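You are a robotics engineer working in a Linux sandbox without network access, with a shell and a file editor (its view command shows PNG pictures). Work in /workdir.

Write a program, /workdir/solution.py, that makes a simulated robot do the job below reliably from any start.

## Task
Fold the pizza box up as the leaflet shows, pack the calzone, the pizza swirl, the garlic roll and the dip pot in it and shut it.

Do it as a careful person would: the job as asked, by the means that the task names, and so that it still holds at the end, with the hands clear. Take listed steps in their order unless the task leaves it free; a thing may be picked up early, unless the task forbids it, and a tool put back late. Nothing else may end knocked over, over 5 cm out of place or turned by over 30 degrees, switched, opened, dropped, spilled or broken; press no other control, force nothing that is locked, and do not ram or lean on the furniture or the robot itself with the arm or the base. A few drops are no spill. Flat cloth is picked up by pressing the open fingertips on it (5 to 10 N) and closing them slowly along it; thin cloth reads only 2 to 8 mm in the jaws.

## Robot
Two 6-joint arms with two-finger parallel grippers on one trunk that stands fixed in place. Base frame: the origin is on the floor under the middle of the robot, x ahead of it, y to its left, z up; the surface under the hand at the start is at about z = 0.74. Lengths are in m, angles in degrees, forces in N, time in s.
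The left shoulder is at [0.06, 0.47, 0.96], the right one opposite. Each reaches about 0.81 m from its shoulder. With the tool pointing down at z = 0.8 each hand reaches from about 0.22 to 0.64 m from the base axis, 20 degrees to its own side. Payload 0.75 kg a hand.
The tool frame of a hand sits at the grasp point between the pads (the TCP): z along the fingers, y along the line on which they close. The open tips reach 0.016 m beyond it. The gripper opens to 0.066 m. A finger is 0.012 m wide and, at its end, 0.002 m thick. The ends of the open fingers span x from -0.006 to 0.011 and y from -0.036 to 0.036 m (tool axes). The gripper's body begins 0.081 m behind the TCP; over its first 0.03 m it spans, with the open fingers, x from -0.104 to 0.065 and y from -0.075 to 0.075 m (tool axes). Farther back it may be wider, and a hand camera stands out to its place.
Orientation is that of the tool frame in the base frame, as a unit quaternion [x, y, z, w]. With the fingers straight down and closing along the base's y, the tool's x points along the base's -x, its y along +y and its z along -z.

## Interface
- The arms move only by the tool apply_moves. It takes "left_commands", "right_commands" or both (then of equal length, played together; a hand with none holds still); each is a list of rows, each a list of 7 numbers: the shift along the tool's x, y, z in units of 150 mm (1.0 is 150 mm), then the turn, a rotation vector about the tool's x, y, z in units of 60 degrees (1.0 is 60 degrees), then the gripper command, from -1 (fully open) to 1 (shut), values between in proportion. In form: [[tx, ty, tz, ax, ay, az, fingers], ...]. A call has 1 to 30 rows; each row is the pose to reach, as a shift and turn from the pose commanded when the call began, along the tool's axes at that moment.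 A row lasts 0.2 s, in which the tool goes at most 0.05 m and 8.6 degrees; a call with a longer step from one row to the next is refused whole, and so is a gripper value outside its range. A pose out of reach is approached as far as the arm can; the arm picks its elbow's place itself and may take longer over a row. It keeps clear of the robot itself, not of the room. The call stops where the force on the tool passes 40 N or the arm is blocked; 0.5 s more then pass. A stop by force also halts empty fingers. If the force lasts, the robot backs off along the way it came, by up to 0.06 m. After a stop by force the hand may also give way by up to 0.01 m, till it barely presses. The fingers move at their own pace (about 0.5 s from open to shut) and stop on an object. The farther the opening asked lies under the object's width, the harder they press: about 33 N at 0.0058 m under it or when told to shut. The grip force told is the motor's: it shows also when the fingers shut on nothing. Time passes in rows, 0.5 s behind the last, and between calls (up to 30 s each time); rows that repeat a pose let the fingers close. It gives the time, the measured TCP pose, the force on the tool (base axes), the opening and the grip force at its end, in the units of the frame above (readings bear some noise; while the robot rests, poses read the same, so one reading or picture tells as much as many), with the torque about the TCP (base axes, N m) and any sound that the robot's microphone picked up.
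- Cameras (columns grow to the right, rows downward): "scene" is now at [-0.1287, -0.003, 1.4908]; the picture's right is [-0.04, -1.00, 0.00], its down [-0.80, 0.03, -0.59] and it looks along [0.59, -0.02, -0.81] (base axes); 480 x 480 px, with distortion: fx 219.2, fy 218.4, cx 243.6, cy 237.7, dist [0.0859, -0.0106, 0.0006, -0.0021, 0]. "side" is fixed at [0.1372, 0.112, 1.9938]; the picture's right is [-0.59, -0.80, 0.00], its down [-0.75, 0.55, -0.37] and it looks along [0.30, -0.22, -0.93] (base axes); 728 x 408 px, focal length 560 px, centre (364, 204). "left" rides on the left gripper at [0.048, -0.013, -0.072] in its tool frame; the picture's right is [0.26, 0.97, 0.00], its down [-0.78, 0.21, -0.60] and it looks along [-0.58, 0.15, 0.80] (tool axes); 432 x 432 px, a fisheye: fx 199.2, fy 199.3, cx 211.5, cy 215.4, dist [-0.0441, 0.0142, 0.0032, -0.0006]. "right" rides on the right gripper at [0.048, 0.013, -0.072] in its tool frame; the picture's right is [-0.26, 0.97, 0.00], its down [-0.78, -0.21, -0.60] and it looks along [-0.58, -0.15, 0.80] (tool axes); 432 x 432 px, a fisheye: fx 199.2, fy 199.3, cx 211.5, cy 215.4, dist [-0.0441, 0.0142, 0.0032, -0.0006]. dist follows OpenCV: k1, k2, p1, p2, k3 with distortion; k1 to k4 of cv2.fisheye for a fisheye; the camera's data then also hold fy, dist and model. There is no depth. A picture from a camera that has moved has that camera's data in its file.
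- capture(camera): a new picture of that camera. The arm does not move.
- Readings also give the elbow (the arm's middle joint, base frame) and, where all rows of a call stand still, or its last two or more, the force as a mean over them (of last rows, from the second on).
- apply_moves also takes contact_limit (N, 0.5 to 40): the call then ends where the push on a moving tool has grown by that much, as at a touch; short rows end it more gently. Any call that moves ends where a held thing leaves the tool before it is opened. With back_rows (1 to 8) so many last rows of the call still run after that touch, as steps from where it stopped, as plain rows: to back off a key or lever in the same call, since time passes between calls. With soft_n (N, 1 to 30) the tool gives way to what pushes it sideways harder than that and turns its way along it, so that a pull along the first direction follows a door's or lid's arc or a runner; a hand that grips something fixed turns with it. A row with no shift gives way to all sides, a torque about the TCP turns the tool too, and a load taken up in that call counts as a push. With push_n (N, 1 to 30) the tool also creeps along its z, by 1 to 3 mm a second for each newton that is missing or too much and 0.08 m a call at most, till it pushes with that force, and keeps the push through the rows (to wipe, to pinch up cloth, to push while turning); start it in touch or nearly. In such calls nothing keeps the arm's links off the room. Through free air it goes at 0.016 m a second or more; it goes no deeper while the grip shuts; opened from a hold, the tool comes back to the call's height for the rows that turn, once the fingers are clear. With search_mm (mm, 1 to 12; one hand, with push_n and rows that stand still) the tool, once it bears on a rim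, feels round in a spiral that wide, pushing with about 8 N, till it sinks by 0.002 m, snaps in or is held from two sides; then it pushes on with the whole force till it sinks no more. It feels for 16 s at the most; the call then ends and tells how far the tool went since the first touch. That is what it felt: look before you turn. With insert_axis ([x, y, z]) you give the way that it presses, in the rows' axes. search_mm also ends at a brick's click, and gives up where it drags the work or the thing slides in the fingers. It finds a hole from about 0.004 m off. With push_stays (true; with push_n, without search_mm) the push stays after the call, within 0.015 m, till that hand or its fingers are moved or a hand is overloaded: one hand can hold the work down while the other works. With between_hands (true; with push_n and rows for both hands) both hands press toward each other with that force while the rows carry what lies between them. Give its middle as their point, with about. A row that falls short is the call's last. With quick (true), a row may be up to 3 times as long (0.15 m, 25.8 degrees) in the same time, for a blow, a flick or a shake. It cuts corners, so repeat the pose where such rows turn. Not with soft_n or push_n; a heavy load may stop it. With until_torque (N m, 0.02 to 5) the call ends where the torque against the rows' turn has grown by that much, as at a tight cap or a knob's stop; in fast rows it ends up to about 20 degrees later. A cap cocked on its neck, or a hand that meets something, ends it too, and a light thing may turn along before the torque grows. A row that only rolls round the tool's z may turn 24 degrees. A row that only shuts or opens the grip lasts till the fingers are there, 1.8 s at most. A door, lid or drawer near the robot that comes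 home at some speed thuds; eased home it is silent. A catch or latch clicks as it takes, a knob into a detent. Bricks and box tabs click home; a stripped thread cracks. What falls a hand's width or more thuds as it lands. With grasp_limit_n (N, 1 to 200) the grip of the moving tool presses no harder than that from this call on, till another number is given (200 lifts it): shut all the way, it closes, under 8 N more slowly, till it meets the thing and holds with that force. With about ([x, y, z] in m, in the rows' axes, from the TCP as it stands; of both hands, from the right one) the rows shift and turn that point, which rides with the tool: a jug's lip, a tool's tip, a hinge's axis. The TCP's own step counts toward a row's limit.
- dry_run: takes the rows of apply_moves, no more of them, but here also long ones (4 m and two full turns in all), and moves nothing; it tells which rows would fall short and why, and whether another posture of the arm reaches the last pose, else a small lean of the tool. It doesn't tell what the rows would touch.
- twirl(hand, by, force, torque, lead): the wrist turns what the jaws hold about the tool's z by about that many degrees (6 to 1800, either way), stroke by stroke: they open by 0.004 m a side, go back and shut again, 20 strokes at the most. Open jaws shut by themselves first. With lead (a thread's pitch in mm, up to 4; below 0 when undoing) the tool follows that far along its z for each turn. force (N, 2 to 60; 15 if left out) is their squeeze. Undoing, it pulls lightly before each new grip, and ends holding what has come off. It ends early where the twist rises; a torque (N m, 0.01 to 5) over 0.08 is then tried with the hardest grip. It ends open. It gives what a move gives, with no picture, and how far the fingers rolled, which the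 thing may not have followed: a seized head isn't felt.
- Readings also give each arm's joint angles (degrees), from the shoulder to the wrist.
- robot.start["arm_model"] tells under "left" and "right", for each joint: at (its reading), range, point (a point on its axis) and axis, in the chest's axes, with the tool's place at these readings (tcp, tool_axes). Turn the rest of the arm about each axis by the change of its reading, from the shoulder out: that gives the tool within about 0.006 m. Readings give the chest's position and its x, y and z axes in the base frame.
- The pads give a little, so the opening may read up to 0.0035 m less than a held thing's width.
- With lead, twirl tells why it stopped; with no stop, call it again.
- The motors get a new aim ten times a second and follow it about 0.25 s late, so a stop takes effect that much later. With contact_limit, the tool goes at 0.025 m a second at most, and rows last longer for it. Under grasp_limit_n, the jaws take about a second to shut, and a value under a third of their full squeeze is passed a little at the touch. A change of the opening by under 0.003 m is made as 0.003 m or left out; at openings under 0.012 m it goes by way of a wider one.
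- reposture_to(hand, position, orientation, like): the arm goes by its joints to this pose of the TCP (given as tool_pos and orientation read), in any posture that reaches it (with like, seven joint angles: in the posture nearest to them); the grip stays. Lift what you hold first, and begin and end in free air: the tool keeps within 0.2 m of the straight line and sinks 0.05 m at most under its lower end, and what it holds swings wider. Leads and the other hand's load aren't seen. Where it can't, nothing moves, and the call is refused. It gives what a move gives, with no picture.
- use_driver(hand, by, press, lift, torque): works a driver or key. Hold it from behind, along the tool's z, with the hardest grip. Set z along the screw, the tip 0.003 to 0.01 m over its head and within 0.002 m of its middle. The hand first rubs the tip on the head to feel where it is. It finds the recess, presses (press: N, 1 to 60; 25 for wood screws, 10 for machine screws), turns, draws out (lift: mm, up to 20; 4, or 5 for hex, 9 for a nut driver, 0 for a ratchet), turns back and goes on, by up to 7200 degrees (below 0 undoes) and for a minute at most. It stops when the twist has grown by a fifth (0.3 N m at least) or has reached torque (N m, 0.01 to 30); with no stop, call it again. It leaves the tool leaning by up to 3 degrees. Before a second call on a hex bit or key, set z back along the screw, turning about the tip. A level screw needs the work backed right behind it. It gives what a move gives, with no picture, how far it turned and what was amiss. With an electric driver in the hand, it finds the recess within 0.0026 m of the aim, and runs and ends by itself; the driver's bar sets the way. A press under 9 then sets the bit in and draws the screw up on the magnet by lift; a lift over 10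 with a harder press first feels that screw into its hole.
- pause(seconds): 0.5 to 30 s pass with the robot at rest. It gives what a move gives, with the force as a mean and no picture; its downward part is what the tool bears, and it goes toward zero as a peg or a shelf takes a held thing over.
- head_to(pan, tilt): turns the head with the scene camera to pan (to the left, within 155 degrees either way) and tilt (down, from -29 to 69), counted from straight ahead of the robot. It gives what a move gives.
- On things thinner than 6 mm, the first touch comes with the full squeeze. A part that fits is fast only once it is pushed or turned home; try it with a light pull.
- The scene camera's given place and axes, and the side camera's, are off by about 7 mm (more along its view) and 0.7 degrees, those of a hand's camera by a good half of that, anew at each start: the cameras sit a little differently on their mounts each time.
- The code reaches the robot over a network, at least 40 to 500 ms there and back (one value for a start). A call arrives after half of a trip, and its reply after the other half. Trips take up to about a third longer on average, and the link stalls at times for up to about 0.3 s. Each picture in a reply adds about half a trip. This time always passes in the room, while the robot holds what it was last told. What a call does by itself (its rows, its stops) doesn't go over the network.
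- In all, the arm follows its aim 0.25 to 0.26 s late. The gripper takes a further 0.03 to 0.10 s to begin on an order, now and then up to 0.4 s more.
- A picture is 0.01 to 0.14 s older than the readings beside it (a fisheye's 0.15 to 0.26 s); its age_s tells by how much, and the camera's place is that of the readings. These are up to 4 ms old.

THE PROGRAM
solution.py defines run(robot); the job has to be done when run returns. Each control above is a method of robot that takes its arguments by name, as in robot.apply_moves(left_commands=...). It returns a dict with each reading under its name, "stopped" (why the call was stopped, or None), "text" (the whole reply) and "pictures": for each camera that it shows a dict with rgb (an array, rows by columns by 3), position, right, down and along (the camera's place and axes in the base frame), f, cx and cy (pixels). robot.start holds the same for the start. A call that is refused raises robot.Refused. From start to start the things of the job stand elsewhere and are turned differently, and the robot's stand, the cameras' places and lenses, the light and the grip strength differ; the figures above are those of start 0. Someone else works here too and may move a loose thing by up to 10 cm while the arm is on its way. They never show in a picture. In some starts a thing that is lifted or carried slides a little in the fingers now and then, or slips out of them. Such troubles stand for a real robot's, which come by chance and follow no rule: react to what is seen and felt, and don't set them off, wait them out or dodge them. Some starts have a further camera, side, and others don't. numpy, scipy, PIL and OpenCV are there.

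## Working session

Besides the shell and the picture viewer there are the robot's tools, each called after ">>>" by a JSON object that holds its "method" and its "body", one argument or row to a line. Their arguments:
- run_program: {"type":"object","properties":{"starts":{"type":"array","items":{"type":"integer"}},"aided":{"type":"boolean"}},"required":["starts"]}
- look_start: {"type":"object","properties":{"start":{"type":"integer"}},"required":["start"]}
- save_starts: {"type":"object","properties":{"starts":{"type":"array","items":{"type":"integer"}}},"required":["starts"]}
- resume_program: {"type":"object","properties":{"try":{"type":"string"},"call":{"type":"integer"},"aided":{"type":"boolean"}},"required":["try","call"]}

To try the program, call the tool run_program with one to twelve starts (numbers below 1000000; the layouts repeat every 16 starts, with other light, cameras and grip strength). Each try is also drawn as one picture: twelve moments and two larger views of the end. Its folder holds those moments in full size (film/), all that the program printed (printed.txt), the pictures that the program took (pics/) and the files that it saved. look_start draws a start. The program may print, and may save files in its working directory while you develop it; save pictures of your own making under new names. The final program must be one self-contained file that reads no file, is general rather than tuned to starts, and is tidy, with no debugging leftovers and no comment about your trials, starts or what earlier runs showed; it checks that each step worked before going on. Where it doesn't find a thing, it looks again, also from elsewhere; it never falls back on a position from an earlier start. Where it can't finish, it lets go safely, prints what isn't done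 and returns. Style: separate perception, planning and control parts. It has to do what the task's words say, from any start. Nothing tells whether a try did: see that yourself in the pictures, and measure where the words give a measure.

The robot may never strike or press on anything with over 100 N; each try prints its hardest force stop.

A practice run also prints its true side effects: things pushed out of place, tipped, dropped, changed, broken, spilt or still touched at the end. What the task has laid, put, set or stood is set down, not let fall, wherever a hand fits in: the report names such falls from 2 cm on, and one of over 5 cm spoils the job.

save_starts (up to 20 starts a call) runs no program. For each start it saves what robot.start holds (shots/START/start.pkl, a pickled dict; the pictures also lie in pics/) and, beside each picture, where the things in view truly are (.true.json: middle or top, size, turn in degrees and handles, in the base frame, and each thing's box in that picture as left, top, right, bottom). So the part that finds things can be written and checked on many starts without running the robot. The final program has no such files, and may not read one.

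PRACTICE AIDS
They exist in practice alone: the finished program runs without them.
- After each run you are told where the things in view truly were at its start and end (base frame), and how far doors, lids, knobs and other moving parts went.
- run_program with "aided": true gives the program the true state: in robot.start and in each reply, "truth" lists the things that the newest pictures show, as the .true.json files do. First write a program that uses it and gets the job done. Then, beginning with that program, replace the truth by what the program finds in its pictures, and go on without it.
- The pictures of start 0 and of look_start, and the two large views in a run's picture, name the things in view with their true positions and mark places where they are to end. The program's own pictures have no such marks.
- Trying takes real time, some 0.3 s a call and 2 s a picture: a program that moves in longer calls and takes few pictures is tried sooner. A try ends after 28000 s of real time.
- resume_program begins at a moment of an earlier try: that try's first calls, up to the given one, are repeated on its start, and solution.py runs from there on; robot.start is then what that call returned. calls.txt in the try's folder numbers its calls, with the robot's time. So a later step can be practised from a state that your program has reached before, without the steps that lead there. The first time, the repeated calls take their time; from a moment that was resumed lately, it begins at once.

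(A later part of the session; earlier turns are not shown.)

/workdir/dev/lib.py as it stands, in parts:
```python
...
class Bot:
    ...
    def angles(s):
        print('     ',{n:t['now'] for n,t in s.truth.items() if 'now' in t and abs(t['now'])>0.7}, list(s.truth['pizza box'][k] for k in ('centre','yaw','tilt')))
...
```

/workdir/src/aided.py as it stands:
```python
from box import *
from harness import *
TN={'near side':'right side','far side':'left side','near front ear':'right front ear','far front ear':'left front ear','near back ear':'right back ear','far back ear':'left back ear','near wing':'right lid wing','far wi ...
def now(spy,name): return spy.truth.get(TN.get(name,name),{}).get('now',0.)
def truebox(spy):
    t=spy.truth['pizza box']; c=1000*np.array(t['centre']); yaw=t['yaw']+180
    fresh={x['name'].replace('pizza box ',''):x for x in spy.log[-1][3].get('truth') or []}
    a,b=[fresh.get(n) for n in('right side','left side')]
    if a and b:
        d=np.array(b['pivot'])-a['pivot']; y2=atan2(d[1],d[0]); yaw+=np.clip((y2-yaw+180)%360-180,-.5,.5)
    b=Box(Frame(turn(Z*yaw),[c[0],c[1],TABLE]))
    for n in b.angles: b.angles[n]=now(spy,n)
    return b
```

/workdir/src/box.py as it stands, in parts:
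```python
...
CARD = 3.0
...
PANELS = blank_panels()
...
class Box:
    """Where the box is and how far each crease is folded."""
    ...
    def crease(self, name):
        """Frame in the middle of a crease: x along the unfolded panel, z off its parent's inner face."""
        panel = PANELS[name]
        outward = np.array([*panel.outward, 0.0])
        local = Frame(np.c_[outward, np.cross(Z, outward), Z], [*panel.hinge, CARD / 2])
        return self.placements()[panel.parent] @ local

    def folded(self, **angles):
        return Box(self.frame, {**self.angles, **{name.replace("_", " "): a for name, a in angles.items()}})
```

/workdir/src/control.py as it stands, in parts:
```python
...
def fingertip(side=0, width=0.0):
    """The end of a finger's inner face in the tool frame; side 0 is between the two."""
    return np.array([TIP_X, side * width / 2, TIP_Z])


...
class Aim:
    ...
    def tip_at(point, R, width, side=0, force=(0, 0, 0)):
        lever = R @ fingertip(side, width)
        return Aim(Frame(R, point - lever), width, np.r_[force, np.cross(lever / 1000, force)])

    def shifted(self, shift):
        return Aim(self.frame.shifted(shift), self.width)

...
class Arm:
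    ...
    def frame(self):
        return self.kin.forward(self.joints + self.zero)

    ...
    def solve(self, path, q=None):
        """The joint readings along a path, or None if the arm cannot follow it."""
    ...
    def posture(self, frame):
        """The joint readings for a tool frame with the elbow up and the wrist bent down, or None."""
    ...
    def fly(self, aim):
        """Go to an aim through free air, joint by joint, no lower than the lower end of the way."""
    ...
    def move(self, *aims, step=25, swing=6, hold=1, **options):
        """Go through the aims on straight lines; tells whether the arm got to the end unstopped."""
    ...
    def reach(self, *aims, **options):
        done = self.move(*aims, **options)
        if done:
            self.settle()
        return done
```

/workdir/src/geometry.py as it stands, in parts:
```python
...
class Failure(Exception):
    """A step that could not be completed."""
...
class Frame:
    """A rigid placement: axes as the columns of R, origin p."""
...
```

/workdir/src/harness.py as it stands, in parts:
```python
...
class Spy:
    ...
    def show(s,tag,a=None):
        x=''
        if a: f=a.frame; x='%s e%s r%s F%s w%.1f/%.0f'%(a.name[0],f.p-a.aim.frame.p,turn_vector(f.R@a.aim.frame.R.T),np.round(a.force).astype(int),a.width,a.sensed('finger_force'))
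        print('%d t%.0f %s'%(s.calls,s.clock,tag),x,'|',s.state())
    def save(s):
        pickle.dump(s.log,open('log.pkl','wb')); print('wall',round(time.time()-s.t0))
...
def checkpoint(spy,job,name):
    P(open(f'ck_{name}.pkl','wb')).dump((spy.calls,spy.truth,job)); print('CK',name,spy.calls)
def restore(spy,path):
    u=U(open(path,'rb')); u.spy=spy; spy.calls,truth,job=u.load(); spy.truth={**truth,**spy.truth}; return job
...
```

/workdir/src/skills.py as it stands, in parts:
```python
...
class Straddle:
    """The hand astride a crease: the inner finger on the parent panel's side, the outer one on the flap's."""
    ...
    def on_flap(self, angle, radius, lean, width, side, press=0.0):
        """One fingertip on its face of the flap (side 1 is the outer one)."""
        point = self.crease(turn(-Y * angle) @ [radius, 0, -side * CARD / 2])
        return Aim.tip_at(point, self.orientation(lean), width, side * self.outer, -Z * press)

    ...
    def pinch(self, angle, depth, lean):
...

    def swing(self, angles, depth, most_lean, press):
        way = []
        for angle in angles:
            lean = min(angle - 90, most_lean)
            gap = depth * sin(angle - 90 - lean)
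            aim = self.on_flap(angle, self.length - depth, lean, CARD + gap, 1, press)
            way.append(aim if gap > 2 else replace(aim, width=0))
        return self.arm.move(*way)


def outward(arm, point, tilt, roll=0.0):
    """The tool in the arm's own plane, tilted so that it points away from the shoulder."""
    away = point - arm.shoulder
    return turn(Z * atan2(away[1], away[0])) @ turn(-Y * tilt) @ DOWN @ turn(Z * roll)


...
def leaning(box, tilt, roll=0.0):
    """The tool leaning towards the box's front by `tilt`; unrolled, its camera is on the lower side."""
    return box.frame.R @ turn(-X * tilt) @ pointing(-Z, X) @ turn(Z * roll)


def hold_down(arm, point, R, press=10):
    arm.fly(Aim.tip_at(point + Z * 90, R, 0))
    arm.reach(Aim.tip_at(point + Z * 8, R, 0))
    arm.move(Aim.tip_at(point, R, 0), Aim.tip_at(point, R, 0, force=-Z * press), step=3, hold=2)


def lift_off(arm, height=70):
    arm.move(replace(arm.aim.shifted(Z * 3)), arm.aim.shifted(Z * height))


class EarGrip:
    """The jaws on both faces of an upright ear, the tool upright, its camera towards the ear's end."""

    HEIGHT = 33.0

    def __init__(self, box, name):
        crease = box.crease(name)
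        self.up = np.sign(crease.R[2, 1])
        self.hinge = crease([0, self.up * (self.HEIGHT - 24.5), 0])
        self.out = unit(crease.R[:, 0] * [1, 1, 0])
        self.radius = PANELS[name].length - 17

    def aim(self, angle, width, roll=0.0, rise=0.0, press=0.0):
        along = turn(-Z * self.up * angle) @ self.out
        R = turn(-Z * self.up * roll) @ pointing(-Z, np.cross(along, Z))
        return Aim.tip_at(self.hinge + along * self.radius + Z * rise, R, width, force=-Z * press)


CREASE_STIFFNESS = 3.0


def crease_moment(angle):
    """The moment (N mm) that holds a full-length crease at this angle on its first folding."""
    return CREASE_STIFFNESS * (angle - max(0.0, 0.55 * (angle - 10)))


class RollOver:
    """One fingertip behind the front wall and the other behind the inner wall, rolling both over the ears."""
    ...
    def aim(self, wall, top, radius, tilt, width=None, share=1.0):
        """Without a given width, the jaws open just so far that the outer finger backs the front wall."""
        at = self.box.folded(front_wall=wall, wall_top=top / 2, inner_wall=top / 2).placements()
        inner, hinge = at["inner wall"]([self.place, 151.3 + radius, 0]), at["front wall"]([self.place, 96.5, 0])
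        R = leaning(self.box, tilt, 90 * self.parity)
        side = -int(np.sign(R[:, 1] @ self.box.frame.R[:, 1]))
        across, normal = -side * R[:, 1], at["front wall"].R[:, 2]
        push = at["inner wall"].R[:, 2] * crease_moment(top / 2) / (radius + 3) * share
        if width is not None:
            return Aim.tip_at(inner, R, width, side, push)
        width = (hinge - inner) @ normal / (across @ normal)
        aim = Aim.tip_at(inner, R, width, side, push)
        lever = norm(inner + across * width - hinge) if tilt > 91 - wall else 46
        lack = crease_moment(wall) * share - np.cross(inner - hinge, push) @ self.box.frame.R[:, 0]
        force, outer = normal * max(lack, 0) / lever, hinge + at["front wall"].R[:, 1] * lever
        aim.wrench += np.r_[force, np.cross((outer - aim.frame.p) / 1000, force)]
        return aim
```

```bash
cd /workdir; python3 - <<'E'
s=open('src/skills.py').read()
i=s.index('    def swing(self'); j=s.index('def outward')
s=s[:i]+'''    def gripping(self, angle, depth, lean=None, press=0.0):
        """The flap between the jaws; where the tool leans less than the flap, the jaws part just enough."""
        lean = angle - 90 if lean is None else lean
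        gap = (depth + 5) * sin(angle - 90 - lean)
        aim = self.on_flap(angle, self.length - depth, lean, CARD + gap, 1, press)
        return aim if gap > 1 else replace(aim, width=0)

    def way_over(self, goal, depth):
        """From upright to the goal: in the pinch as far as the hand can lean, then under the outer fingertip."""
        way = [self.gripping(a, depth, min(a - 90, 48), (a - 85) / 16) for a in np.arange(90, min(goal, 150) + 0.1, 5)]
        if goal > 150:
            way += [self.gripping(150 + (goal - 150) * s ** 2, depth, 48 * (1 - s), 4 + 4 * s) for s in np.arange(1, 9) / 8]
        return way


'''+s[j:]
s=s.replace('''CREASE_STIFFNESS = 3.0


def crease_moment(angle):
    """The moment (N mm) that holds a full-length crease at this angle on its first folding."""
    return CREASE_STIFFNESS * (angle - max(0.0, 0.55 * (angle - 10)))
''','''CREASE_MOMENT = 140.0
''').replace('crease_moment(top / 2)','CREASE_MOMENT').replace('crease_moment(wall)','CREASE_MOMENT')
s=s.replace("wall_top=top / 2, inner_wall=top / 2","wall_top=first, inner_wall=top - first").replace("        at = self.box.folded(front_wall","        first = min(max(top / 2, top - 10), 90)\n        at = self.box.folded(front_wall")
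open('src/skills.py','w').write(s)
E
cat > solution.py <<'E'
import sys; sys.path.insert(0,'/workdir/src')
from skills import *
from aided import *
def run(robot):
    spy=Spy(robot)
    try: go(spy)
    finally: spy.save()
def over(spy,arm,name,outer,goal,place,wait,depth=14):
    spy.capture(camera='side'); b=truebox(spy); s=Straddle(arm,b.crease(name),PANELS[name].length,outer); a=b.angles[name]
    arm.fly(s.on_flap(a,30,-8,30,-1).shifted(Z*70)); s.pinch(a,depth,-8); spy.show('pinched',arm)
    s.crease=Box(place,b.angles).crease(name)
    arm.move(s.gripping(85,depth)); spy.show('placed',arm)
    way=s.way_over(goal,depth)
    for part in (way[:10],way[10:13],way[13:17],way[17:19],way[19:]):
        arm.move(*part); spy.show('over',arm)
    if wait: arm.reply=spy.pause(seconds=wait)
    arm.move(*way[::-1]); spy.show('back',arm)
    arm.move(replace(arm.aim,width=24),hold=2); arm.move(arm.aim.shifted(Z*50)); spy.show('left',arm)
def go(spy):
    L,R=restore(spy,'/workdir/runs/026_start9/ck_c.pkl'); R.move(R.aim.shifted(Z*50))
    over(spy,R,'far side',-1,178,Frame(np.eye(3),[385,-210,TABLE]),0)
    over(spy,R,'near side',1,178,Frame(np.eye(3),[365,-222,TABLE]),5)
    spy.capture(camera='side'); checkpoint(spy,(L,R),'a')
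E
```

```text
(no output)
```

>>> {"method": "resume_program", "body": {
  "try": "026_start9",
  "call": 270,
  "aided": true
}}

```text
start 9: the program ran to its end; ended at 484 s after 37 calls; force stops 0; side effects: none; picture: runs/032_start9/film.png
truly, at the start (base frame, m): pizza box middle [0.403, -0.21, 0.741], turned 172.0 degrees; calzone middle [0.349, 0.12, 0.762], turned -84.0 degrees; pizza box inside top [0.403, -0.211, 0.743], turned 172.0 degrees; pizza swirl middle [0.429, 0.12, 0.76], turned -50.0 degrees; garlic roll middle [0.509, 0.121, 0.762], turned -90.0 degrees; dip pot middle [0.587, 0.122, 0.762], turned -80.0 degrees; cooling board middle [0.469, 0.121, 0.745], turned -90.0 degrees; folded class t-shirt middle [0.426, 0.323, 0.791], turned -90.0 degrees; pizza box right front ear middle [0.307, -0.072, 0.741], turned to -0.0 degrees (shut 90.0, open 0.0); folded class t-shirt middle [0.428, 0.33, 0.771], turned -89.0 degrees; pizza box right side middle [0.289, -0.193, 0.741], turned to 0.0 degrees (shut 90.0, open 0.0); pizza box inner wall middle [0.429, -0.036, 0.741], turned to 0.0 degrees (shut 90.0, open 0.0); folded class t-shirt middle [0.416, 0.324, 0.75], turned -91.0 degrees; pizza box wall top middle [0.425, -0.063, 0.741], turned to -0.0 degrees (shut 90.0, open 0.0); pizza box front wall middle [0.421, -0.09, 0.741], turned to -0.0 degrees (shut 90.0, open 0.0); pizza box right back ear middle [0.272, -0.312, 0.741], turned to 0.0 degrees (shut 90.0, open 0.0)
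truly, at the end (base frame, m): pizza box middle [0.368, -0.215, 0.742], turned 180.0 degrees; calzone middle [0.348, 0.122, 0.762], turned -84.0 degrees; pizza box inside top [0.368, -0.217, 0.743], turned 180.0 degrees; pizza swirl middle [0.428, 0.122, 0.76], turned -50.0 degrees; garlic roll middle [0.508, 0.123, 0.762], turned -90.0 degrees; dip pot middle [0.586, 0.123, 0.762], turned -80.0 degrees; pizza box right side middle [0.275, -0.215, 0.766], turned to 84.6 degrees (shut 90.0, open 0.0); pizza box right back ear middle [0.268, -0.335, 0.765], turned to -13.8 degrees (shut 90.0, open 0.0); pizza box right front ear middle [0.268, -0.094, 0.765], turned to -13.5 degrees (shut 90.0, open 0.0); pizza box back wall middle [0.368, -0.336, 0.742], turned to -0.2 degrees (shut 90.0, open 0.0); pizza box front wall middle [0.368, -0.094, 0.742], turned to 0.1 degrees (shut 90.0, open 0.0); pizza box left side middle [0.464, -0.215, 0.765], turned to 79.9 degrees (shut 90.0, open 0.0); pizza box wall top middle [0.368, -0.067, 0.742], turned to -0.0 degrees (shut 90.0, open 0.0); pizza box inner wall middle [0.368, -0.04, 0.742], turned to -0.0 degrees (shut 90.0, open 0.0); pizza box left back ear middle [0.465, -0.335, 0.765], turned to -1.3 degrees (shut 90.0, open 0.0); pizza box left front ear middle [0.465, -0.093, 0.765], turned to -1.2 degrees (shut 90.0, open 0.0)
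truly, parts that move: pizza box right front ear turns from 90 (shut) to 0 (open) degrees: -0 at the start, -28.7 to -0 on the way, -13.5 at the end; pizza box right side turns from 90 (shut) to 0 (open) degrees: 0 at the start, 0 to 148.5 on the way, 84.6 at the end; pizza box inner wall turns from 90 (shut) to 0 (open) degrees: 0 at the start, 0 to 0 on the way, -0 at the end; pizza box wall top turns from 90 (shut) to 0 (open) degrees: -0 at the start, -0.1 to -0 on the way, -0 at the end; pizza box front wall turns from 90 (shut) to 0 (open) degrees: -0 at the start, -0 to 1.2 on the way, 0.1 at the end; pizza box right back ear turns from 90 (shut) to 0 (open) degrees: 0 at the start, -29.3 to 0 on the way, -13.8 at the end; pizza box back wall turns from 90 (shut) to 0 (open) degrees: -0 at the start, -0.9 to 0.6 on the way, -0.2 at the end; pizza box left side turns from 90 (shut) to 0 (open) degrees: 78.3 at the start, 78.3 to 139.7 on the way, 79.9 at the end
 over r e[ 0.1 -1.9  1. ] r[ 0.3  0.3 -0.7] F[2 3 5] w2.0/30 | fS=134 fBE=-1 fFE=-1 nS=80 fW=6 nBE=-5 nFE=-5 nW=10 box 387 -212 741 yaw -1 tilt 0
281 t432 over r e[ 4.7 -2.2  5.3] r[ 0.5 -0.8 -0.7] F[4 2 8] w6.8/3 | fS=137 fBE=-3 fFE=-3 nS=80 fW=6 nBE=-5 nFE=-5 nW=10 box 387 -212 741 yaw -1 tilt 0
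282 t434 over r e[ 5.4 -1.1  6.8] r[ 0.8 -0.8 -0.8] F[-4 -4  8] w17.0/2 | fS=136 fBE=-2 fFE=-2 nS=80 fW=6 nBE=-5 nFE=-5 nW=10 box 383 -212 741 yaw -1 tilt 0
283 t436 over r e[ 8.4 -0.6  9.1] r[ 0.8 -1.2 -0.8] F[-3 -5 12] w20.7/2 | fS=138 fBE=-4 fFE=-4 nS=80 fW=6 nBE=-5 nFE=-5 nW=10 box 383 -212 741 yaw -1 tilt 0
284 t437 over r e[13.7 -0.6 12.3] r[ 0.9 -1.9 -0.5] F[-1 -4 15] w20.7/1 | fS=140 fBE=-7 fFE=-7 nS=80 fW=6 nBE=-5 nFE=-5 nW=10 box 383 -212 741 yaw -1 tilt 0
285 t444 back r e[ 0.4 -1.   2.5] r[ 0.3 -0.2  0. ] F[-11  -6   2] w2.0/15 | fS=81 fBE=-1 fFE=-1 FW=1 nS=80 fW=6 nBE=-5 nFE=-5 nW=10 box 388 -215 756 yaw 0 tilt 8
287 t446 left r e[ 0.9 -0.9  1.6] r[ 0.2 -0.   0. ] F[ 1 -1 -6] w24.1/0 | fS=80 fBE=-1 fFE=-1 nS=80 fW=6 nBE=-5 nFE=-5 nW=10 box 388 -215 742 yaw 0 tilt 0
296 t458 pinched r e[ 0.8 -0.4  1.9] r[-0.  -0.3  0.1] F[-5 -5  2] w2.0/30 | fS=80 fBE=-1 fFE=-1 nS=81 fW=6 nBE=-5 nFE=-5 nW=10 box 391 -216 742 yaw 0 tilt 0
297 t459 placed r e[2.7 1.5 5.7] r[ 0.4 -0.8  0.1] F[ 4  6 -6] w2.0/30 | fS=80 fBE=-1 fFE=-1 nS=83 fW=6 nBE=-5 nFE=-5 nW=10 box 370 -220 744 yaw 0 tilt 1
298 t462 over r e[3.1 0.8 1.1] r[ 0.1 -0.9  0.6] F[-6 -2  9] w2.0/30 | fS=80 fBE=-1 fFE=-1 nS=134 fW=6 nBE=-5 nFE=-5 nW=10 box 368 -220 741 yaw 1 tilt 0
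299 t464 over r e[-1.6 -0.2  2.2] r[-0.2  0.2  0.9] F[-11  -7  14] w7.5/6 | fS=80 fBE=-1 fFE=-1 nS=141 fW=6 nBE=-9 nFE=-9 nW=10 box 368 -220 741 yaw 1 tilt 0
300 t466 over r e[2.3 1.4 6.2] r[ 0.6 -0.9  0.6] F[4 4 3] w17.0/2 | fS=80 fBE=-1 fFE=-1 nS=140 fW=6 nBE=-10 nFE=-9 nW=10 box 375 -219 741 yaw 1 tilt 0
301 t468 over r e[2.6 2.5 9.6] r[ 0.8 -0.9  0.4] F[2 2 7] w21.1/2 | fS=80 fBE=-1 fFE=-1 nS=142 fW=6 nBE=-13 nFE=-13 nW=10 box 377 -218 741 yaw 1 tilt 0
302 t469 over r e[ 2.1  2.3 14.8] r[ 1.  -0.6  0. ] F[-2 -2 22] w21.4/3 | fS=80 fBE=-1 fFE=-1 nS=146 fW=6 nBE=-20 nFE=-20 nW=10 box 377 -218 741 yaw 1 tilt 0
304 t481 back r e[2.1 2.4 4.6] r[ 1.1 -0.5 -0.1] F[ 6  5 -5] w2.0/30 | fS=80 fBE=-1 fFE=-1 nS=85 fW=6 nBE=-14 nFE=-14 nW=10 box 368 -215 751 yaw 0 tilt 5
306 t484 left r e[-0.2  0.5  4.2] r[ 0.7 -0.6  0. ] F[ 0  0 -5] w23.8/0 | fS=80 fBE=-1 fFE=-1 nS=85 fW=6 nBE=-14 nFE=-14 nW=10 box 368 -215 742 yaw 0 tilt 0
CK a 307
wall 37
```

```bash
cd /workdir; cat runs/032_start9/printed.txt | head -6
```

```text
278 t426 pinched r e[ 0.8 -0.5  0.4] r[-0.2 -0.1  0.3] F[15  9  0] w2.0/30 | fS=82 fBE=-1 fFE=-1 nS=81 fW=6 nBE=-5 nFE=-5 nW=10 box 405 -193 741 yaw -2 tilt 0
279 t428 placed r e[ 0.6 -0.4  0.7] r[-0.1 -0.2  0.1] F[13  7  0] w2.0/30 | fS=85 fBE=-1 fFE=-1 nS=81 fW=6 nBE=-5 nFE=-5 nW=10 box 387 -210 742 yaw 0 tilt 0
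280 t430 over r e[ 0.1 -1.9  1. ] r[ 0.3  0.3 -0.7] F[2 3 5] w2.0/30 | fS=134 fBE=-1 fFE=-1 nS=80 fW=6 nBE=-5 nFE=-5 nW=10 box 387 -212 741 yaw -1 tilt 0
281 t432 over r e[ 4.7 -2.2  5.3] r[ 0.5 -0.8 -0.7] F[4 2 8] w6.8/3 | fS=137 fBE=-3 fFE=-3 nS=80 fW=6 nBE=-5 nFE=-5 nW=10 box 387 -212 741 yaw -1 tilt 0
282 t434 over r e[ 5.4 -1.1  6.8] r[ 0.8 -0.8 -0.8] F[-4 -4  8] w17.0/2 | fS=136 fBE=-2 fFE=-2 nS=80 fW=6 nBE=-5 nFE=-5 nW=10 box 383 -212 741 yaw -1 tilt 0
283 t436 over r e[ 8.4 -0.6  9.1] r[ 0.8 -1.2 -0.8] F[-3 -5 12] w20.7/2 | fS=138 fBE=-4 fFE=-4 nS=80 fW=6 nBE=-5 nFE=-5 nW=10 box 383 -212 741 yaw -1 tilt 0
```

```bash
cd /workdir; cat > solution.py <<'E'
import sys; sys.path.insert(0,'/workdir/src')
from skills import *
from aided import *
def run(robot):
    spy=Spy(robot)
    try: go(spy)
    finally: spy.save()
def over(spy,arm,name,outer,goal,place,waits,depth=14):
    spy.capture(camera='side'); b=truebox(spy); s=Straddle(arm,b.crease(name),PANELS[name].length,outer); a=b.angles[name]
    arm.fly(s.on_flap(a,30,-8,30,-1).shifted(Z*70)); s.pinch(a,depth,-8)
    s.crease=Box(place,b.angles).crease(name)
    for wait,press in waits:
        arm.move(s.gripping(85,depth))
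        way=[s.gripping(a,depth,min(a-90,50),press*((a-85)/(goal-85))**2) for a in np.linspace(90,goal,12)]
        arm.move(*way)
        while wait>0: arm.reply=spy.pause(seconds=min(wait,30)); wait-=30
        spy.show('held',arm)
        arm.move(*way[::-1])
        arm.move(replace(arm.aim,width=24),hold=5); spy.show('open',arm)
    arm.move(arm.aim.shifted(Z*50)); spy.show('left',arm)
def go(spy):
    L,R=restore(spy,'/workdir/runs/032_start9/ck_a.pkl')
    over(spy,R,'far side',-1,142,Frame(np.eye(3),[375,-210,TABLE]),[(30,8),(30,8),(60,8)])
    over(spy,R,'near side',1,146,Frame(np.eye(3),[365,-222,TABLE]),[(30,14),(30,14)])
    spy.capture(camera='side'); checkpoint(spy,(L,R),'a')
E
```

```text
(no output)
```

>>> {"method": "resume_program", "body": {
  "try": "032_start9",
  "call": 307,
  "aided": true
}}

```text
start 9: the program ran to its end; ended at 738 s after 41 calls; force stops 0; side effects: none; picture: runs/033_start9/film.png
truly, at the start (base frame, m): pizza box middle [0.403, -0.21, 0.741], turned 172.0 degrees; calzone middle [0.349, 0.12, 0.762], turned -84.0 degrees; pizza box inside top [0.403, -0.211, 0.743], turned 172.0 degrees; pizza swirl middle [0.429, 0.12, 0.76], turned -50.0 degrees; garlic roll middle [0.509, 0.121, 0.762], turned -90.0 degrees; dip pot middle [0.587, 0.122, 0.762], turned -80.0 degrees; cooling board middle [0.469, 0.121, 0.745], turned -90.0 degrees; folded class t-shirt middle [0.426, 0.323, 0.791], turned -90.0 degrees; pizza box right front ear middle [0.307, -0.072, 0.741], turned to -0.0 degrees (shut 90.0, open 0.0); folded class t-shirt middle [0.428, 0.33, 0.771], turned -89.0 degrees; pizza box right side middle [0.289, -0.193, 0.741], turned to 0.0 degrees (shut 90.0, open 0.0); pizza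 box inner wall middle [0.429, -0.036, 0.741], turned to 0.0 degrees (shut 90.0, open 0.0); folded class t-shirt middle [0.416, 0.324, 0.75], turned -91.0 degrees; pizza box wall top middle [0.425, -0.063, 0.741], turned to -0.0 degrees (shut 90.0, open 0.0); pizza box front wall middle [0.421, -0.09, 0.741], turned to -0.0 degrees (shut 90.0, open 0.0); pizza box right back ear middle [0.272, -0.312, 0.741], turned to 0.0 degrees (shut 90.0, open 0.0)
truly, at the end (base frame, m): pizza box middle [0.367, -0.214, 0.741], turned -180.0 degrees; calzone middle [0.348, 0.122, 0.762], turned -84.0 degrees; pizza box inside top [0.367, -0.216, 0.743], turned -180.0 degrees; pizza swirl middle [0.428, 0.122, 0.76], turned -50.0 degrees; garlic roll middle [0.508, 0.123, 0.762], turned -90.0 degrees; dip pot middle [0.586, 0.123, 0.762], turned -80.0 degrees; pizza box right side middle [0.275, -0.214, 0.766], turned to 89.3 degrees (shut 90.0, open 0.0); pizza box right back ear middle [0.257, -0.328, 0.765], turned to -41.6 degrees (shut 90.0, open 0.0); pizza box right front ear middle [0.255, -0.099, 0.765], turned to -41.2 degrees (shut 90.0, open 0.0); pizza box back wall middle [0.367, -0.335, 0.742], turned to 0.0 degrees (shut 90.0, open 0.0); pizza box front wall middle [0.366, -0.093, 0.742], turned to 0.1 degrees (shut 90.0, open 0.0); pizza box left side middle [0.462, -0.214, 0.765], turned to 82.1 degrees (shut 90.0, open 0.0); pizza box wall top middle [0.366, -0.066, 0.742], turned to 0.0 degrees (shut 90.0, open 0.0); pizza box inner wall middle [0.366, -0.039, 0.742], turned to -0.0 degrees (shut 90.0, open 0.0); pizza box left back ear middle [0.462, -0.334, 0.765], turned to -1.0 degrees (shut 90.0, open 0.0); pizza box left front ear middle [0.462, -0.091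, 0.765], turned to -1.0 degrees (shut 90.0, open 0.0)
truly, parts that move: pizza box right front ear turns from 90 (shut) to 0 (open) degrees: -0 at the start, -72.8 to -0 on the way, -41.2 at the end; pizza box right side turns from 90 (shut) to 0 (open) degrees: 0 at the start, 0 to 160.6 on the way, 89.3 at the end; pizza box inner wall turns from 90 (shut) to 0 (open) degrees: 0 at the start, 0 to 0 on the way, -0 at the end; pizza box wall top turns from 90 (shut) to 0 (open) degrees: -0 at the start, -0.1 to -0 on the way, 0 at the end; pizza box front wall turns from 90 (shut) to 0 (open) degrees: -0 at the start, -0 to 1.2 on the way, 0.1 at the end; pizza box right back ear turns from 90 (shut) to 0 (open) degrees: 0 at the start, -73.2 to 0 on the way, -41.6 at the end; pizza box back wall turns from 90 (shut) to 0 (open) degrees: -0 at the start, -0.9 to 0.8 on the way, 0 at the end; pizza box left side turns from 90 (shut) to 0 (open) degrees: 78.3 at the start, 78.3 to 140.5 on the way, 82.1 at the end
317 t529 held r e[-0.7 -0.8  0.5] r[ 0.6  0.2 -1.2] F[ 0  0 13] w2.0/30 | fS=140 fBE=-9 fFE=-9 nS=85 fW=6 nBE=-14 nFE=-13 nW=10 box 375 -211 741 yaw -2 tilt 0
319 t534 open r e[-0.8  0.1 -0.3] r[0.3 0.3 0.2] F[-10  -6   2] w23.8/0 | fS=82 fBE=-1 fFE=-1 FW=1 nS=85 fW=6 nBE=-14 nFE=-13 nW=10 box 376 -214 742 yaw 0 tilt 0
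322 t570 held r e[-0.1 -1.2  0.6] r[ 0.4  0.3 -1.3] F[ 2  1 12] w2.0/30 | fS=140 fBE=-10 fFE=-9 nS=85 fW=6 nBE=-14 nFE=-13 nW=10 box 376 -214 741 yaw -2 tilt 0
324 t575 open r e[-0.2 -1.   0.3] r[ 0.1  0.3 -0.2] F[-9 -6  2] w23.8/0 | fS=82 fBE=-1 fFE=-1 FW=1 nS=85 fW=6 nBE=-14 nFE=-13 nW=10 box 376 -217 742 yaw 0 tilt 0
328 t641 held r e[-0.3 -1.4  0.8] r[ 0.5  0.2 -1.2] F[ 0  0 12] w2.0/30 | fS=140 fBE=-10 fFE=-9 nS=84 fW=6 nBE=-14 nFE=-13 nW=10 box 376 -217 741 yaw -2 tilt 0
330 t646 open r e[0.3 0.4 0.7] r[0.4 0.1 0.3] F[-6 -4  3] w23.8/0 | fS=82 fBE=-1 fFE=-1 FW=1 nS=84 fW=6 nBE=-14 nFE=-13 nW=10 box 377 -219 742 yaw 0 tilt 0
331 t647 left r e[ 0.7 -0.1  4.1] r[ 0.3 -0.2  0. ] F[ 3  2 -4] w23.8/0 | fS=82 fBE=-1 fFE=-1 FW=1 nS=84 fW=6 nBE=-14 nFE=-13 nW=10 box 377 -219 742 yaw 0 tilt 0
339 t690 held r e[ 5.6 -2.6 -7.6] r[-0.9 -2.4  1.7] F[-5  0 15] w6.5/4 | fS=82 fBE=-1 fFE=-1 nS=157 fW=6 nBE=-62 nFE=-62 nW=10 box 369 -223 741 yaw 1 tilt 0
341 t696 open r e[1.2 3.6 5.3] r[ 1.1 -0.6 -0.1] F[ 5  6 -4] w23.8/0 | fS=82 fBE=-1 fFE=-1 nS=88 fW=6 nBE=-34 nFE=-34 nW=10 box 367 -218 742 yaw 0 tilt 0
344 t731 held r e[ 5.1 -3.8 -8.3] r[-1.  -2.   1.6] F[-6 -1 13] w6.5/6 | fS=82 fBE=-1 fFE=-1 nS=161 fW=6 nBE=-73 nFE=-73 nW=10 box 364 -222 741 yaw 1 tilt 0
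346 t736 open r e[1.1 2.8 5.5] r[ 0.9 -0.2  0.1] F[ 5  4 -5] w23.8/0 | fS=82 fBE=-1 fFE=-1 nS=89 fW=6 nBE=-42 nFE=-41 nW=10 box 367 -214 741 yaw 0 tilt 0
347 t737 left r e[-0.9  1.4  4.7] r[ 1.  -0.4  0.2] F[ 1  0 -5] w23.8/0 | fS=82 fBE=-1 fFE=-1 nS=89 fW=6 nBE=-42 nFE=-41 nW=10 box 367 -214 741 yaw 0 tilt 0
CK a 348
wall 116
```

```bash
cd /workdir; cat > src/steps.py <<'E'
from skills import *
from aided import *
def over(spy,arm,name,outer,goal,place,waits,depth=14):
    spy.capture(camera='side'); b=truebox(spy); s=Straddle(arm,b.crease(name),PANELS[name].length,outer); a=b.angles[name]
    arm.fly(s.on_flap(a,30,-8,30,-1).shifted(Z*70)); s.pinch(a,depth,-8)
    s.crease=Box(place,b.angles).crease(name)
    for wait,press in waits:
        arm.move(s.gripping(85,depth))
        way=[s.gripping(a,depth,min(a-90,50),press*((a-85)/(goal-85))**2) for a in np.linspace(90,goal,12)]
        arm.move(*way); spy.show('over',arm)
        while wait>0: arm.reply=spy.pause(seconds=min(wait,10)); wait-=10; spy.show('held',arm)
        arm.move(*way[::-1])
        arm.move(replace(arm.aim,width=24),hold=5)
    arm.move(arm.aim.shifted(Z*50)); spy.show('left',arm)
def ear(spy,arm,name,goal,wait):
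    b=truebox(spy); g=EarGrip(b,name); a0=b.angles[name]
    for roll in (0,180,15,195,30,210):
        q0=arm.posture(g.aim(a0,0,roll+a0).frame); r=roll%180
        if q0 is not None and abs(q0[5])<172 and arm.solve([g.aim(a,0,a+roll-r) for a in np.arange(a0+r,goal+5,6)],q0): break
    else: raise Failure('ear')
    flip=roll-r
    arm.fly(g.aim(a0,24,roll+a0,70)); arm.reach(g.aim(a0,24,roll+a0,24)); arm.reach(g.aim(a0,24,roll+a0),step=12)
    arm.move(*[g.aim(a0+r*s,24-16*s,roll+a0) for s in (.25,.5,.75,1)],g.aim(a0+r,0,roll+a0),hold=4,grasp_limit_n=200)
    arm.move(*[g.aim(a,0,a+flip,0,2) for a in np.linspace(a0+r,goal,28)[1:]],swing=8); spy.show('at %d'%goal,arm)
    if wait: arm.reply=spy.pause(seconds=wait)
    arm.move(*[g.aim(a,0,a+flip) for a in np.linspace(goal,84,12)[1:]],swing=8)
    arm.move(g.aim(84,16,84+flip),hold=2); arm.move(g.aim(84,16,84+flip,70)); spy.show('left',arm)
E
python3 - <<'E'
s=open('/workdir/src/skills.py').read()
print(s[s.index('class EarGrip'):s.index('CREASE_MOMENT =')])
E
```

```text
class EarGrip:
    """The jaws on both faces of an upright ear, the tool upright, its camera towards the ear's end."""

    HEIGHT = 33.0

    def __init__(self, box, name):
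        crease = box.crease(name)
        self.up = np.sign(crease.R[2, 1])
        self.hinge = crease([0, self.up * (self.HEIGHT - 24.5), 0])
        self.out = unit(crease.R[:, 0] * [1, 1, 0])
        self.radius = PANELS[name].length - 17

    def aim(self, angle, width, roll=0.0, rise=0.0, press=0.0):
        along = turn(-Z * self.up * angle) @ self.out
        R = turn(-Z * self.up * roll) @ pointing(-Z, np.cross(along, Z))
        return Aim.tip_at(self.hinge + along * self.radius + Z * rise, R, width, force=-Z * press)
```

```bash
cd /workdir; sed -i 's/roll+a0),step/roll),step/; s/g.aim(a0,0,roll+a0)/g.aim(a0,0,roll)/; s/g.aim(a,0,a+roll-r)/g.aim(a,0,roll-r)/; s/g.aim(a0,24,roll+a0,/g.aim(a0,24,roll,/g; s/24-16\*s,roll+a0)/24-16*s,roll-r*s)/; s/g.aim(a0+r,0,roll+a0)/g.aim(a0+r,0,flip)/; s/a+flip/flip/g; s/84+flip/flip/g' src/steps.py; sed -n '/def ear/,$p' src/steps.py
cat > solution.py <<'E'
import sys; sys.path.insert(0,'/workdir/src')
from steps import *
def run(robot):
    spy=Spy(robot)
    try: go(spy)
    finally: spy.save()
def go(spy):
    L,R=restore(spy,'/workdir/runs/033_start9/ck_a.pkl')
    over(spy,R,'far side',-1,146,Frame(np.eye(3),[365,-222,TABLE]),[(30,15)])
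    spy.capture(camera='side'); checkpoint(spy,(L,R),'a')
    R.fly(Aim(Frame(R.aim.frame.R,np.array([380,-300,TABLE+150])),24))
    b=truebox(spy); hold_down(L,b.frame([72,185,3]),leaning(b,28)); spy.show('hold',L)
    ear(spy,R,'near back ear',170,5)
    ear(spy,R,'far back ear',175,5)
    ear(spy,R,'near front ear',155,0)
    R.fly(Aim(Frame(R.aim.frame.R,R.aim.frame.p+[50,-120,0]),24))
    lift_off(L,60); b=truebox(spy); hold_down(L,b.frame([-72,185,3]),leaning(b,28)); spy.show('hold',L)
    ear(spy,R,'far front ear',160,0)
    lift_off(L,100)
    spy.capture(camera='side'); spy.show('done')
    checkpoint(spy,(L,R),'b')
E
```

```text
def ear(spy,arm,name,goal,wait):
    b=truebox(spy); g=EarGrip(b,name); a0=b.angles[name]
    for roll in (0,180,15,195,30,210):
        q0=arm.posture(g.aim(a0,0,roll).frame); r=roll%180
        if q0 is not None and abs(q0[5])<172 and arm.solve([g.aim(a,0,roll-r) for a in np.arange(a0+r,goal+5,6)],q0): break
    else: raise Failure('ear')
    flip=roll-r
    arm.fly(g.aim(a0,24,roll,70)); arm.reach(g.aim(a0,24,roll,24)); arm.reach(g.aim(a0,24,roll),step=12)
    arm.move(*[g.aim(a0+r*s,24-16*s,roll-r*s) for s in (.25,.5,.75,1)],g.aim(a0+r,0,flip),hold=4,grasp_limit_n=200)
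    arm.move(*[g.aim(a,0,flip,0,2) for a in np.linspace(a0+r,goal,28)[1:]],swing=8); spy.show('at %d'%goal,arm)
    if wait: arm.reply=spy.pause(seconds=wait)
    arm.move(*[g.aim(a,0,flip) for a in np.linspace(goal,84,12)[1:]],swing=8)
    arm.move(g.aim(84,16,flip),hold=2); arm.move(g.aim(84,16,flip,70)); spy.show('left',arm)
```

>>> {"method": "resume_program", "body": {
  "try": "033_start9",
  "call": 348,
  "aided": true
}}

```text
start 9: the program ran to its end; ended at 940 s after 82 calls; force stops 0; side effects: none; picture: runs/034_start9/film.png
truly, at the start (base frame, m): pizza box middle [0.403, -0.21, 0.741], turned 172.0 degrees; calzone middle [0.349, 0.12, 0.762], turned -84.0 degrees; pizza box inside top [0.403, -0.211, 0.743], turned 172.0 degrees; pizza swirl middle [0.429, 0.12, 0.76], turned -50.0 degrees; garlic roll middle [0.509, 0.121, 0.762], turned -90.0 degrees; dip pot middle [0.587, 0.122, 0.762], turned -80.0 degrees; cooling board middle [0.469, 0.121, 0.745], turned -90.0 degrees; folded class t-shirt middle [0.426, 0.323, 0.791], turned -90.0 degrees; pizza box right front ear middle [0.307, -0.072, 0.741], turned to -0.0 degrees (shut 90.0, open 0.0); folded class t-shirt middle [0.428, 0.33, 0.771], turned -89.0 degrees; pizza box right side middle [0.289, -0.193, 0.741], turned to 0.0 degrees (shut 90.0, open 0.0); pizza box inner wall middle [0.429, -0.036, 0.741], turned to 0.0 degrees (shut 90.0, open 0.0); folded class t-shirt middle [0.416, 0.324, 0.75], turned -91.0 degrees; pizza box wall top middle [0.425, -0.063, 0.741], turned to -0.0 degrees (shut 90.0, open 0.0); pizza box front wall middle [0.421, -0.09, 0.741], turned to -0.0 degrees (shut 90.0, open 0.0); pizza box right back ear middle [0.272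, -0.312, 0.741], turned to 0.0 degrees (shut 90.0, open 0.0)
truly, at the end (base frame, m): pizza box middle [0.372, -0.233, 0.741], turned -179.0 degrees; calzone middle [0.348, 0.122, 0.762], turned -84.0 degrees; pizza box inside top [0.372, -0.234, 0.743], turned -179.0 degrees; pizza swirl middle [0.428, 0.122, 0.76], turned -50.0 degrees; garlic roll middle [0.508, 0.123, 0.762], turned -90.0 degrees; dip pot middle [0.586, 0.123, 0.762], turned -80.0 degrees; pizza box left front ear middle [0.433, -0.135, 0.766], turned to 82.8 degrees (shut 90.0, open 0.0); pizza box right front ear middle [0.308, -0.135, 0.765], turned to 79.2 degrees (shut 90.0, open 0.0); pizza box inner wall middle [0.369, -0.057, 0.742], turned to 0.0 degrees (shut 90.0, open 0.0); pizza box front wall middle [0.37, -0.112, 0.742], turned to 0.0 degrees (shut 90.0, open 0.0); pizza box wall top middle [0.369, -0.084, 0.742], turned to -0.1 degrees (shut 90.0, open 0.0); pizza box left side middle [0.464, -0.231, 0.766], turned to 88.4 degrees (shut 90.0, open 0.0); pizza box right side middle [0.281, -0.234, 0.766], turned to 91.3 degrees (shut 90.0, open 0.0); pizza box left back ear middle [0.438, -0.327, 0.766], turned to 85.2 degrees (shut 90.0, open 0.0); pizza box right back ear middle [0.309, -0.329, 0.765], turned to 84.8 degrees (shut 90.0, open 0.0); pizza box back wall middle [0.374, -0.353, 0.741], turned to 0.0 degrees (shut 90.0, open 0.0)
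truly, parts that move: pizza box right front ear turns from 90 (shut) to 0 (open) degrees: -0 at the start, -72.8 to 153.1 on the way, 79.2 at the end; pizza box right side turns from 90 (shut) to 0 (open) degrees: 0 at the start, 0 to 160.6 on the way, 91.3 at the end; pizza box inner wall turns from 90 (shut) to 0 (open) degrees: 0 at the start, -0.1 to 0.5 on the way, 0 at the end; pizza box wall top turns from 90 (shut) to 0 (open) degrees: -0 at the start, -0.1 to 0.3 on the way, -0.1 at the end; pizza box front wall turns from 90 (shut) to 0 (open) degrees: -0 at the start, -2.6 to 1.4 on the way, 0 at the end; pizza box right back ear turns from 90 (shut) to 0 (open) degrees: 0 at the start, -73.2 to 161.8 on the way, 84.8 at the end; pizza box back wall turns from 90 (shut) to 0 (open) degrees: -0.2 at the start, -1.8 to 0.8 on the way, 0 at the end; pizza box left side turns from 90 (shut) to 0 (open) degrees: 79.9 at the start, 79.9 to 147.2 on the way, 88.4 at the end
e[ 1.9 -3.5 -1.2] r[ 1.2  1.1 -2.5] F[ 7  5 15] w8.2/6 | fS=140 fBE=-5 fFE=-5 nS=89 fW=6 nBE=-42 nFE=-41 nW=10 box 364 -223 741 yaw -3 tilt 0
359 t764 held r e[-0.4 -3.8 -3.3] r[ 0.7  1.5 -2.3] F[ 5  2 12] w7.8/6 | fS=145 fBE=-20 fFE=-19 nS=89 fW=6 nBE=-42 nFE=-41 nW=10 box 363 -223 741 yaw -3 tilt 0
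360 t775 held r e[-1.4 -4.1 -4.1] r[ 0.7  1.7 -2.3] F[ 4  1 12] w7.8/6 | fS=146 fBE=-24 fFE=-24 nS=89 fW=6 nBE=-42 nFE=-41 nW=10 box 363 -223 741 yaw -3 tilt 0
361 t786 held r e[-1.9 -4.2 -4.5] r[ 0.6  1.8 -2.3] F[ 3  1 12] w7.8/6 | fS=147 fBE=-27 fFE=-27 nS=89 fW=6 nBE=-42 nFE=-41 nW=10 box 363 -223 741 yaw -3 tilt 0
364 t792 left r e[-0.   0.2  2.4] r[ 0.2 -0.1  0.3] F[ 0  0 -6] w23.8/0 | fS=88 fBE=-13 fFE=-12 FW=1 nS=89 fW=6 nBE=-42 nFE=-41 nW=10 box 364 -225 742 yaw 0 tilt 0
CK a 365
371 t804 hold l e[-0.3  0.4  2. ] r[ 1.  -1.1 -1.1] F[-4  5 20] w0.0/24 | fS=88 fBE=-13 fFE=-12 nS=89 fW=6 nBE=-42 nFE=-41 nW=10 box 366 -230 742 yaw -1 tilt 0
380 t826 at 170 r e[ 4.5 -0.9  4.4] r[ 0.7 -0.5 -2.6] F[ 8  4 -6] w2.7/30 | fS=88 fBE=-13 fFE=-12 FW=-3 nS=87 fW=6 nBE=162 nFE=-41 nW=10 box 367 -231 746 yaw 0 tilt 0
384 t838 left r e[0.7 0.5 4.2] r[ 0.8 -0.6  0.2] F[ 0  0 -7] w16.0/0 | fS=88 fBE=-13 fFE=-12 nS=90 fW=6 nBE=85 nFE=-41 nW=10 box 366 -231 742 yaw -1 tilt 0
393 t858 at 175 r e[-4.9  2.2  2. ] r[-0.3  0.5  2.5] F[-14  -6  13] w3.7/30 | fS=87 fBE=164 fFE=-12 nS=90 fW=6 nBE=85 nFE=-41 nW=10 box 367 -231 742 yaw 0 tilt 0
397 t872 left r e[-0.5  0.7  5. ] r[ 0.7 -0.3  0. ] F[-1  0 -5] w16.0/0 | fS=88 fBE=85 fFE=-12 nS=90 fW=6 nBE=85 nFE=-41 nW=10 box 368 -231 742 yaw 0 tilt 0
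406 t894 at 155 r e[0.1 2.5 3.9] r[ 0.6 -0.5  1.1] F[ 5  8 -3] w2.0/29 | fS=88 fBE=85 fFE=-12 nS=90 fW=6 nBE=85 nFE=153 nW=10 box 367 -231 742 yaw -1 tilt 0
409 t900 left r e[-1.   1.1  2.5] r[ 0.2 -0.3 -0.1] F[ 0  0 -7] w16.0/0 | fS=88 fBE=85 fFE=-12 nS=91 fW=6 nBE=85 nFE=79 nW=10 box 367 -231 742 yaw -1 tilt 0
416 t911 hold l e[ 0.5 -0.6  2.1] r[ 0.2 -0.9 -1.2] F[-4  8 18] w0.0/24 | fS=88 fBE=85 fFE=-12 nS=91 fW=6 nBE=85 nFE=79 nW=10 box 368 -235 742 yaw 0 tilt 0
425 t932 at 160 r e[-1.6  1.8  2.9] r[ 0.6  0.1 -0.4] F[-10  -7   9] w2.0/30 | fS=92 fBE=85 fFE=159 nS=91 fW=6 nBE=85 nFE=79 nW=10 box 372 -234 741 yaw 1 tilt 0
428 t938 left r e[-2.5  0.7  1.7] r[ 0.3 -0.1  0.6] F[ 0  0 -5] w15.6/0 | fS=88 fBE=85 fFE=83 nS=91 fW=6 nBE=85 nFE=79 nW=10 box 372 -234 742 yaw 1 tilt 0
430 t940 done  | fS=88 fBE=85 fFE=83 nS=91 fW=6 nBE=85 nFE=79 nW=10 box 372 -233 741 yaw 1 tilt 0
CK b 430
wall 106
```

```bash
cd /workdir; cat runs/034_start9/printed.txt | head -8
```

```text
358 t753 over r e[ 1.9 -3.5 -1.2] r[ 1.2  1.1 -2.5] F[ 7  5 15] w8.2/6 | fS=140 fBE=-5 fFE=-5 nS=89 fW=6 nBE=-42 nFE=-41 nW=10 box 364 -223 741 yaw -3 tilt 0
359 t764 held r e[-0.4 -3.8 -3.3] r[ 0.7  1.5 -2.3] F[ 5  2 12] w7.8/6 | fS=145 fBE=-20 fFE=-19 nS=89 fW=6 nBE=-42 nFE=-41 nW=10 box 363 -223 741 yaw -3 tilt 0
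360 t775 held r e[-1.4 -4.1 -4.1] r[ 0.7  1.7 -2.3] F[ 4  1 12] w7.8/6 | fS=146 fBE=-24 fFE=-24 nS=89 fW=6 nBE=-42 nFE=-41 nW=10 box 363 -223 741 yaw -3 tilt 0
361 t786 held r e[-1.9 -4.2 -4.5] r[ 0.6  1.8 -2.3] F[ 3  1 12] w7.8/6 | fS=147 fBE=-27 fFE=-27 nS=89 fW=6 nBE=-42 nFE=-41 nW=10 box 363 -223 741 yaw -3 tilt 0
364 t792 left r e[-0.   0.2  2.4] r[ 0.2 -0.1  0.3] F[ 0  0 -6] w23.8/0 | fS=88 fBE=-13 fFE=-12 FW=1 nS=89 fW=6 nBE=-42 nFE=-41 nW=10 box 364 -225 742 yaw 0 tilt 0
CK a 365
371 t804 hold l e[-0.3  0.4  2. ] r[ 1.  -1.1 -1.1] F[-4  5 20] w0.0/24 | fS=88 fBE=-13 fFE=-12 nS=89 fW=6 nBE=-42 nFE=-41 nW=10 box 366 -230 742 yaw -1 tilt 0
380 t826 at 170 r e[ 4.5 -0.9  4.4] r[ 0.7 -0.5 -2.6] F[ 8  4 -6] w2.7/30 | fS=88 fBE=-13 fFE=-12 FW=-3 nS=87 fW=6 nBE=162 nFE=-41 nW=10 box 367 -231 746 yaw 0 tilt 0
```

```bash
cd /workdir; cat > solution.py <<'E'
import sys; sys.path.insert(0,'/workdir/src')
from steps import *
def run(robot):
    spy=Spy(robot)
    try: go(spy)
    finally: spy.save()
def go(spy):
    L,R=restore(spy,'/workdir/runs/034_start9/ck_b.pkl'); spy.capture(camera='side')
    b=truebox(spy); at=Frame(p=[0,58,0]); s=Straddle(R,b.crease('near side')@at,48.1,1,20)
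    R.fly(s.on_flap(89,28,0,30,-1).shifted(Z*70)); s.pinch(89,22,0); spy.show('pinched',R)
    L.fly(Aim.tip_at(np.array([270,120,TABLE+150]),leaning(b,55,-90),0))
    place=Box(Frame(np.eye(3),[345,-160,TABLE]),b.angles)
    s.crease=(place.crease('near side')@at); R.move(s.gripping(90,22))
    s.crease=(place.crease('near side')@at).shifted([5,0,90]); R.reach(s.gripping(90,22)); spy.capture(camera='side'); spy.show('lifted',R)
    ro=RollOver(place,-60,-1); first=ro.aim(28,14,28,55,0,0)
    L.reach(first.shifted([0,75,15])); L.reach(first.shifted([0,45,-3]),first.shifted([0,0,-3])); spy.capture(camera='side'); spy.show('under',L)
    s.crease=place.crease('near side')@at; R.move(s.gripping(90,22)); R.move(s.gripping(90,22,None,8)); spy.show('lowered',R)
    checkpoint(spy,(L,R),'a')
    for w in [(45,14,30,55,0),(60,14,32,55,20),(75,14,32,52,50),(90,16,32,50,55),(90,45,32,50,50),(90,70,32,42),(90,90,33,25),(90,105,34,10),(90,120,35,0),(90,140,35,0),(90,160,35,0),(90,172,35,0),(90,180,35,0)]:
        L.move(ro.aim(*w),step=6,swing=3,hold=2,grasp_limit_n=200); spy.show(str(w[:2]),L)
        if w[1] in(70,120,172): spy.capture(camera='left'); spy.capture(camera='side')
    L.move(replace(L.aim,width=0),hold=4); spy.show('squeeze',L); spy.capture(camera='side')
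    L.move(replace(L.aim,width=30,wrench=np.zeros(6)),hold=4); spy.show('open',L)
    L.move(L.aim.shifted([0,40,90])); spy.capture(camera='side'); spy.capture(camera='left'); spy.show('up',L)
    checkpoint(spy,(L,R),'b')
E
```

```text
(no output)
```

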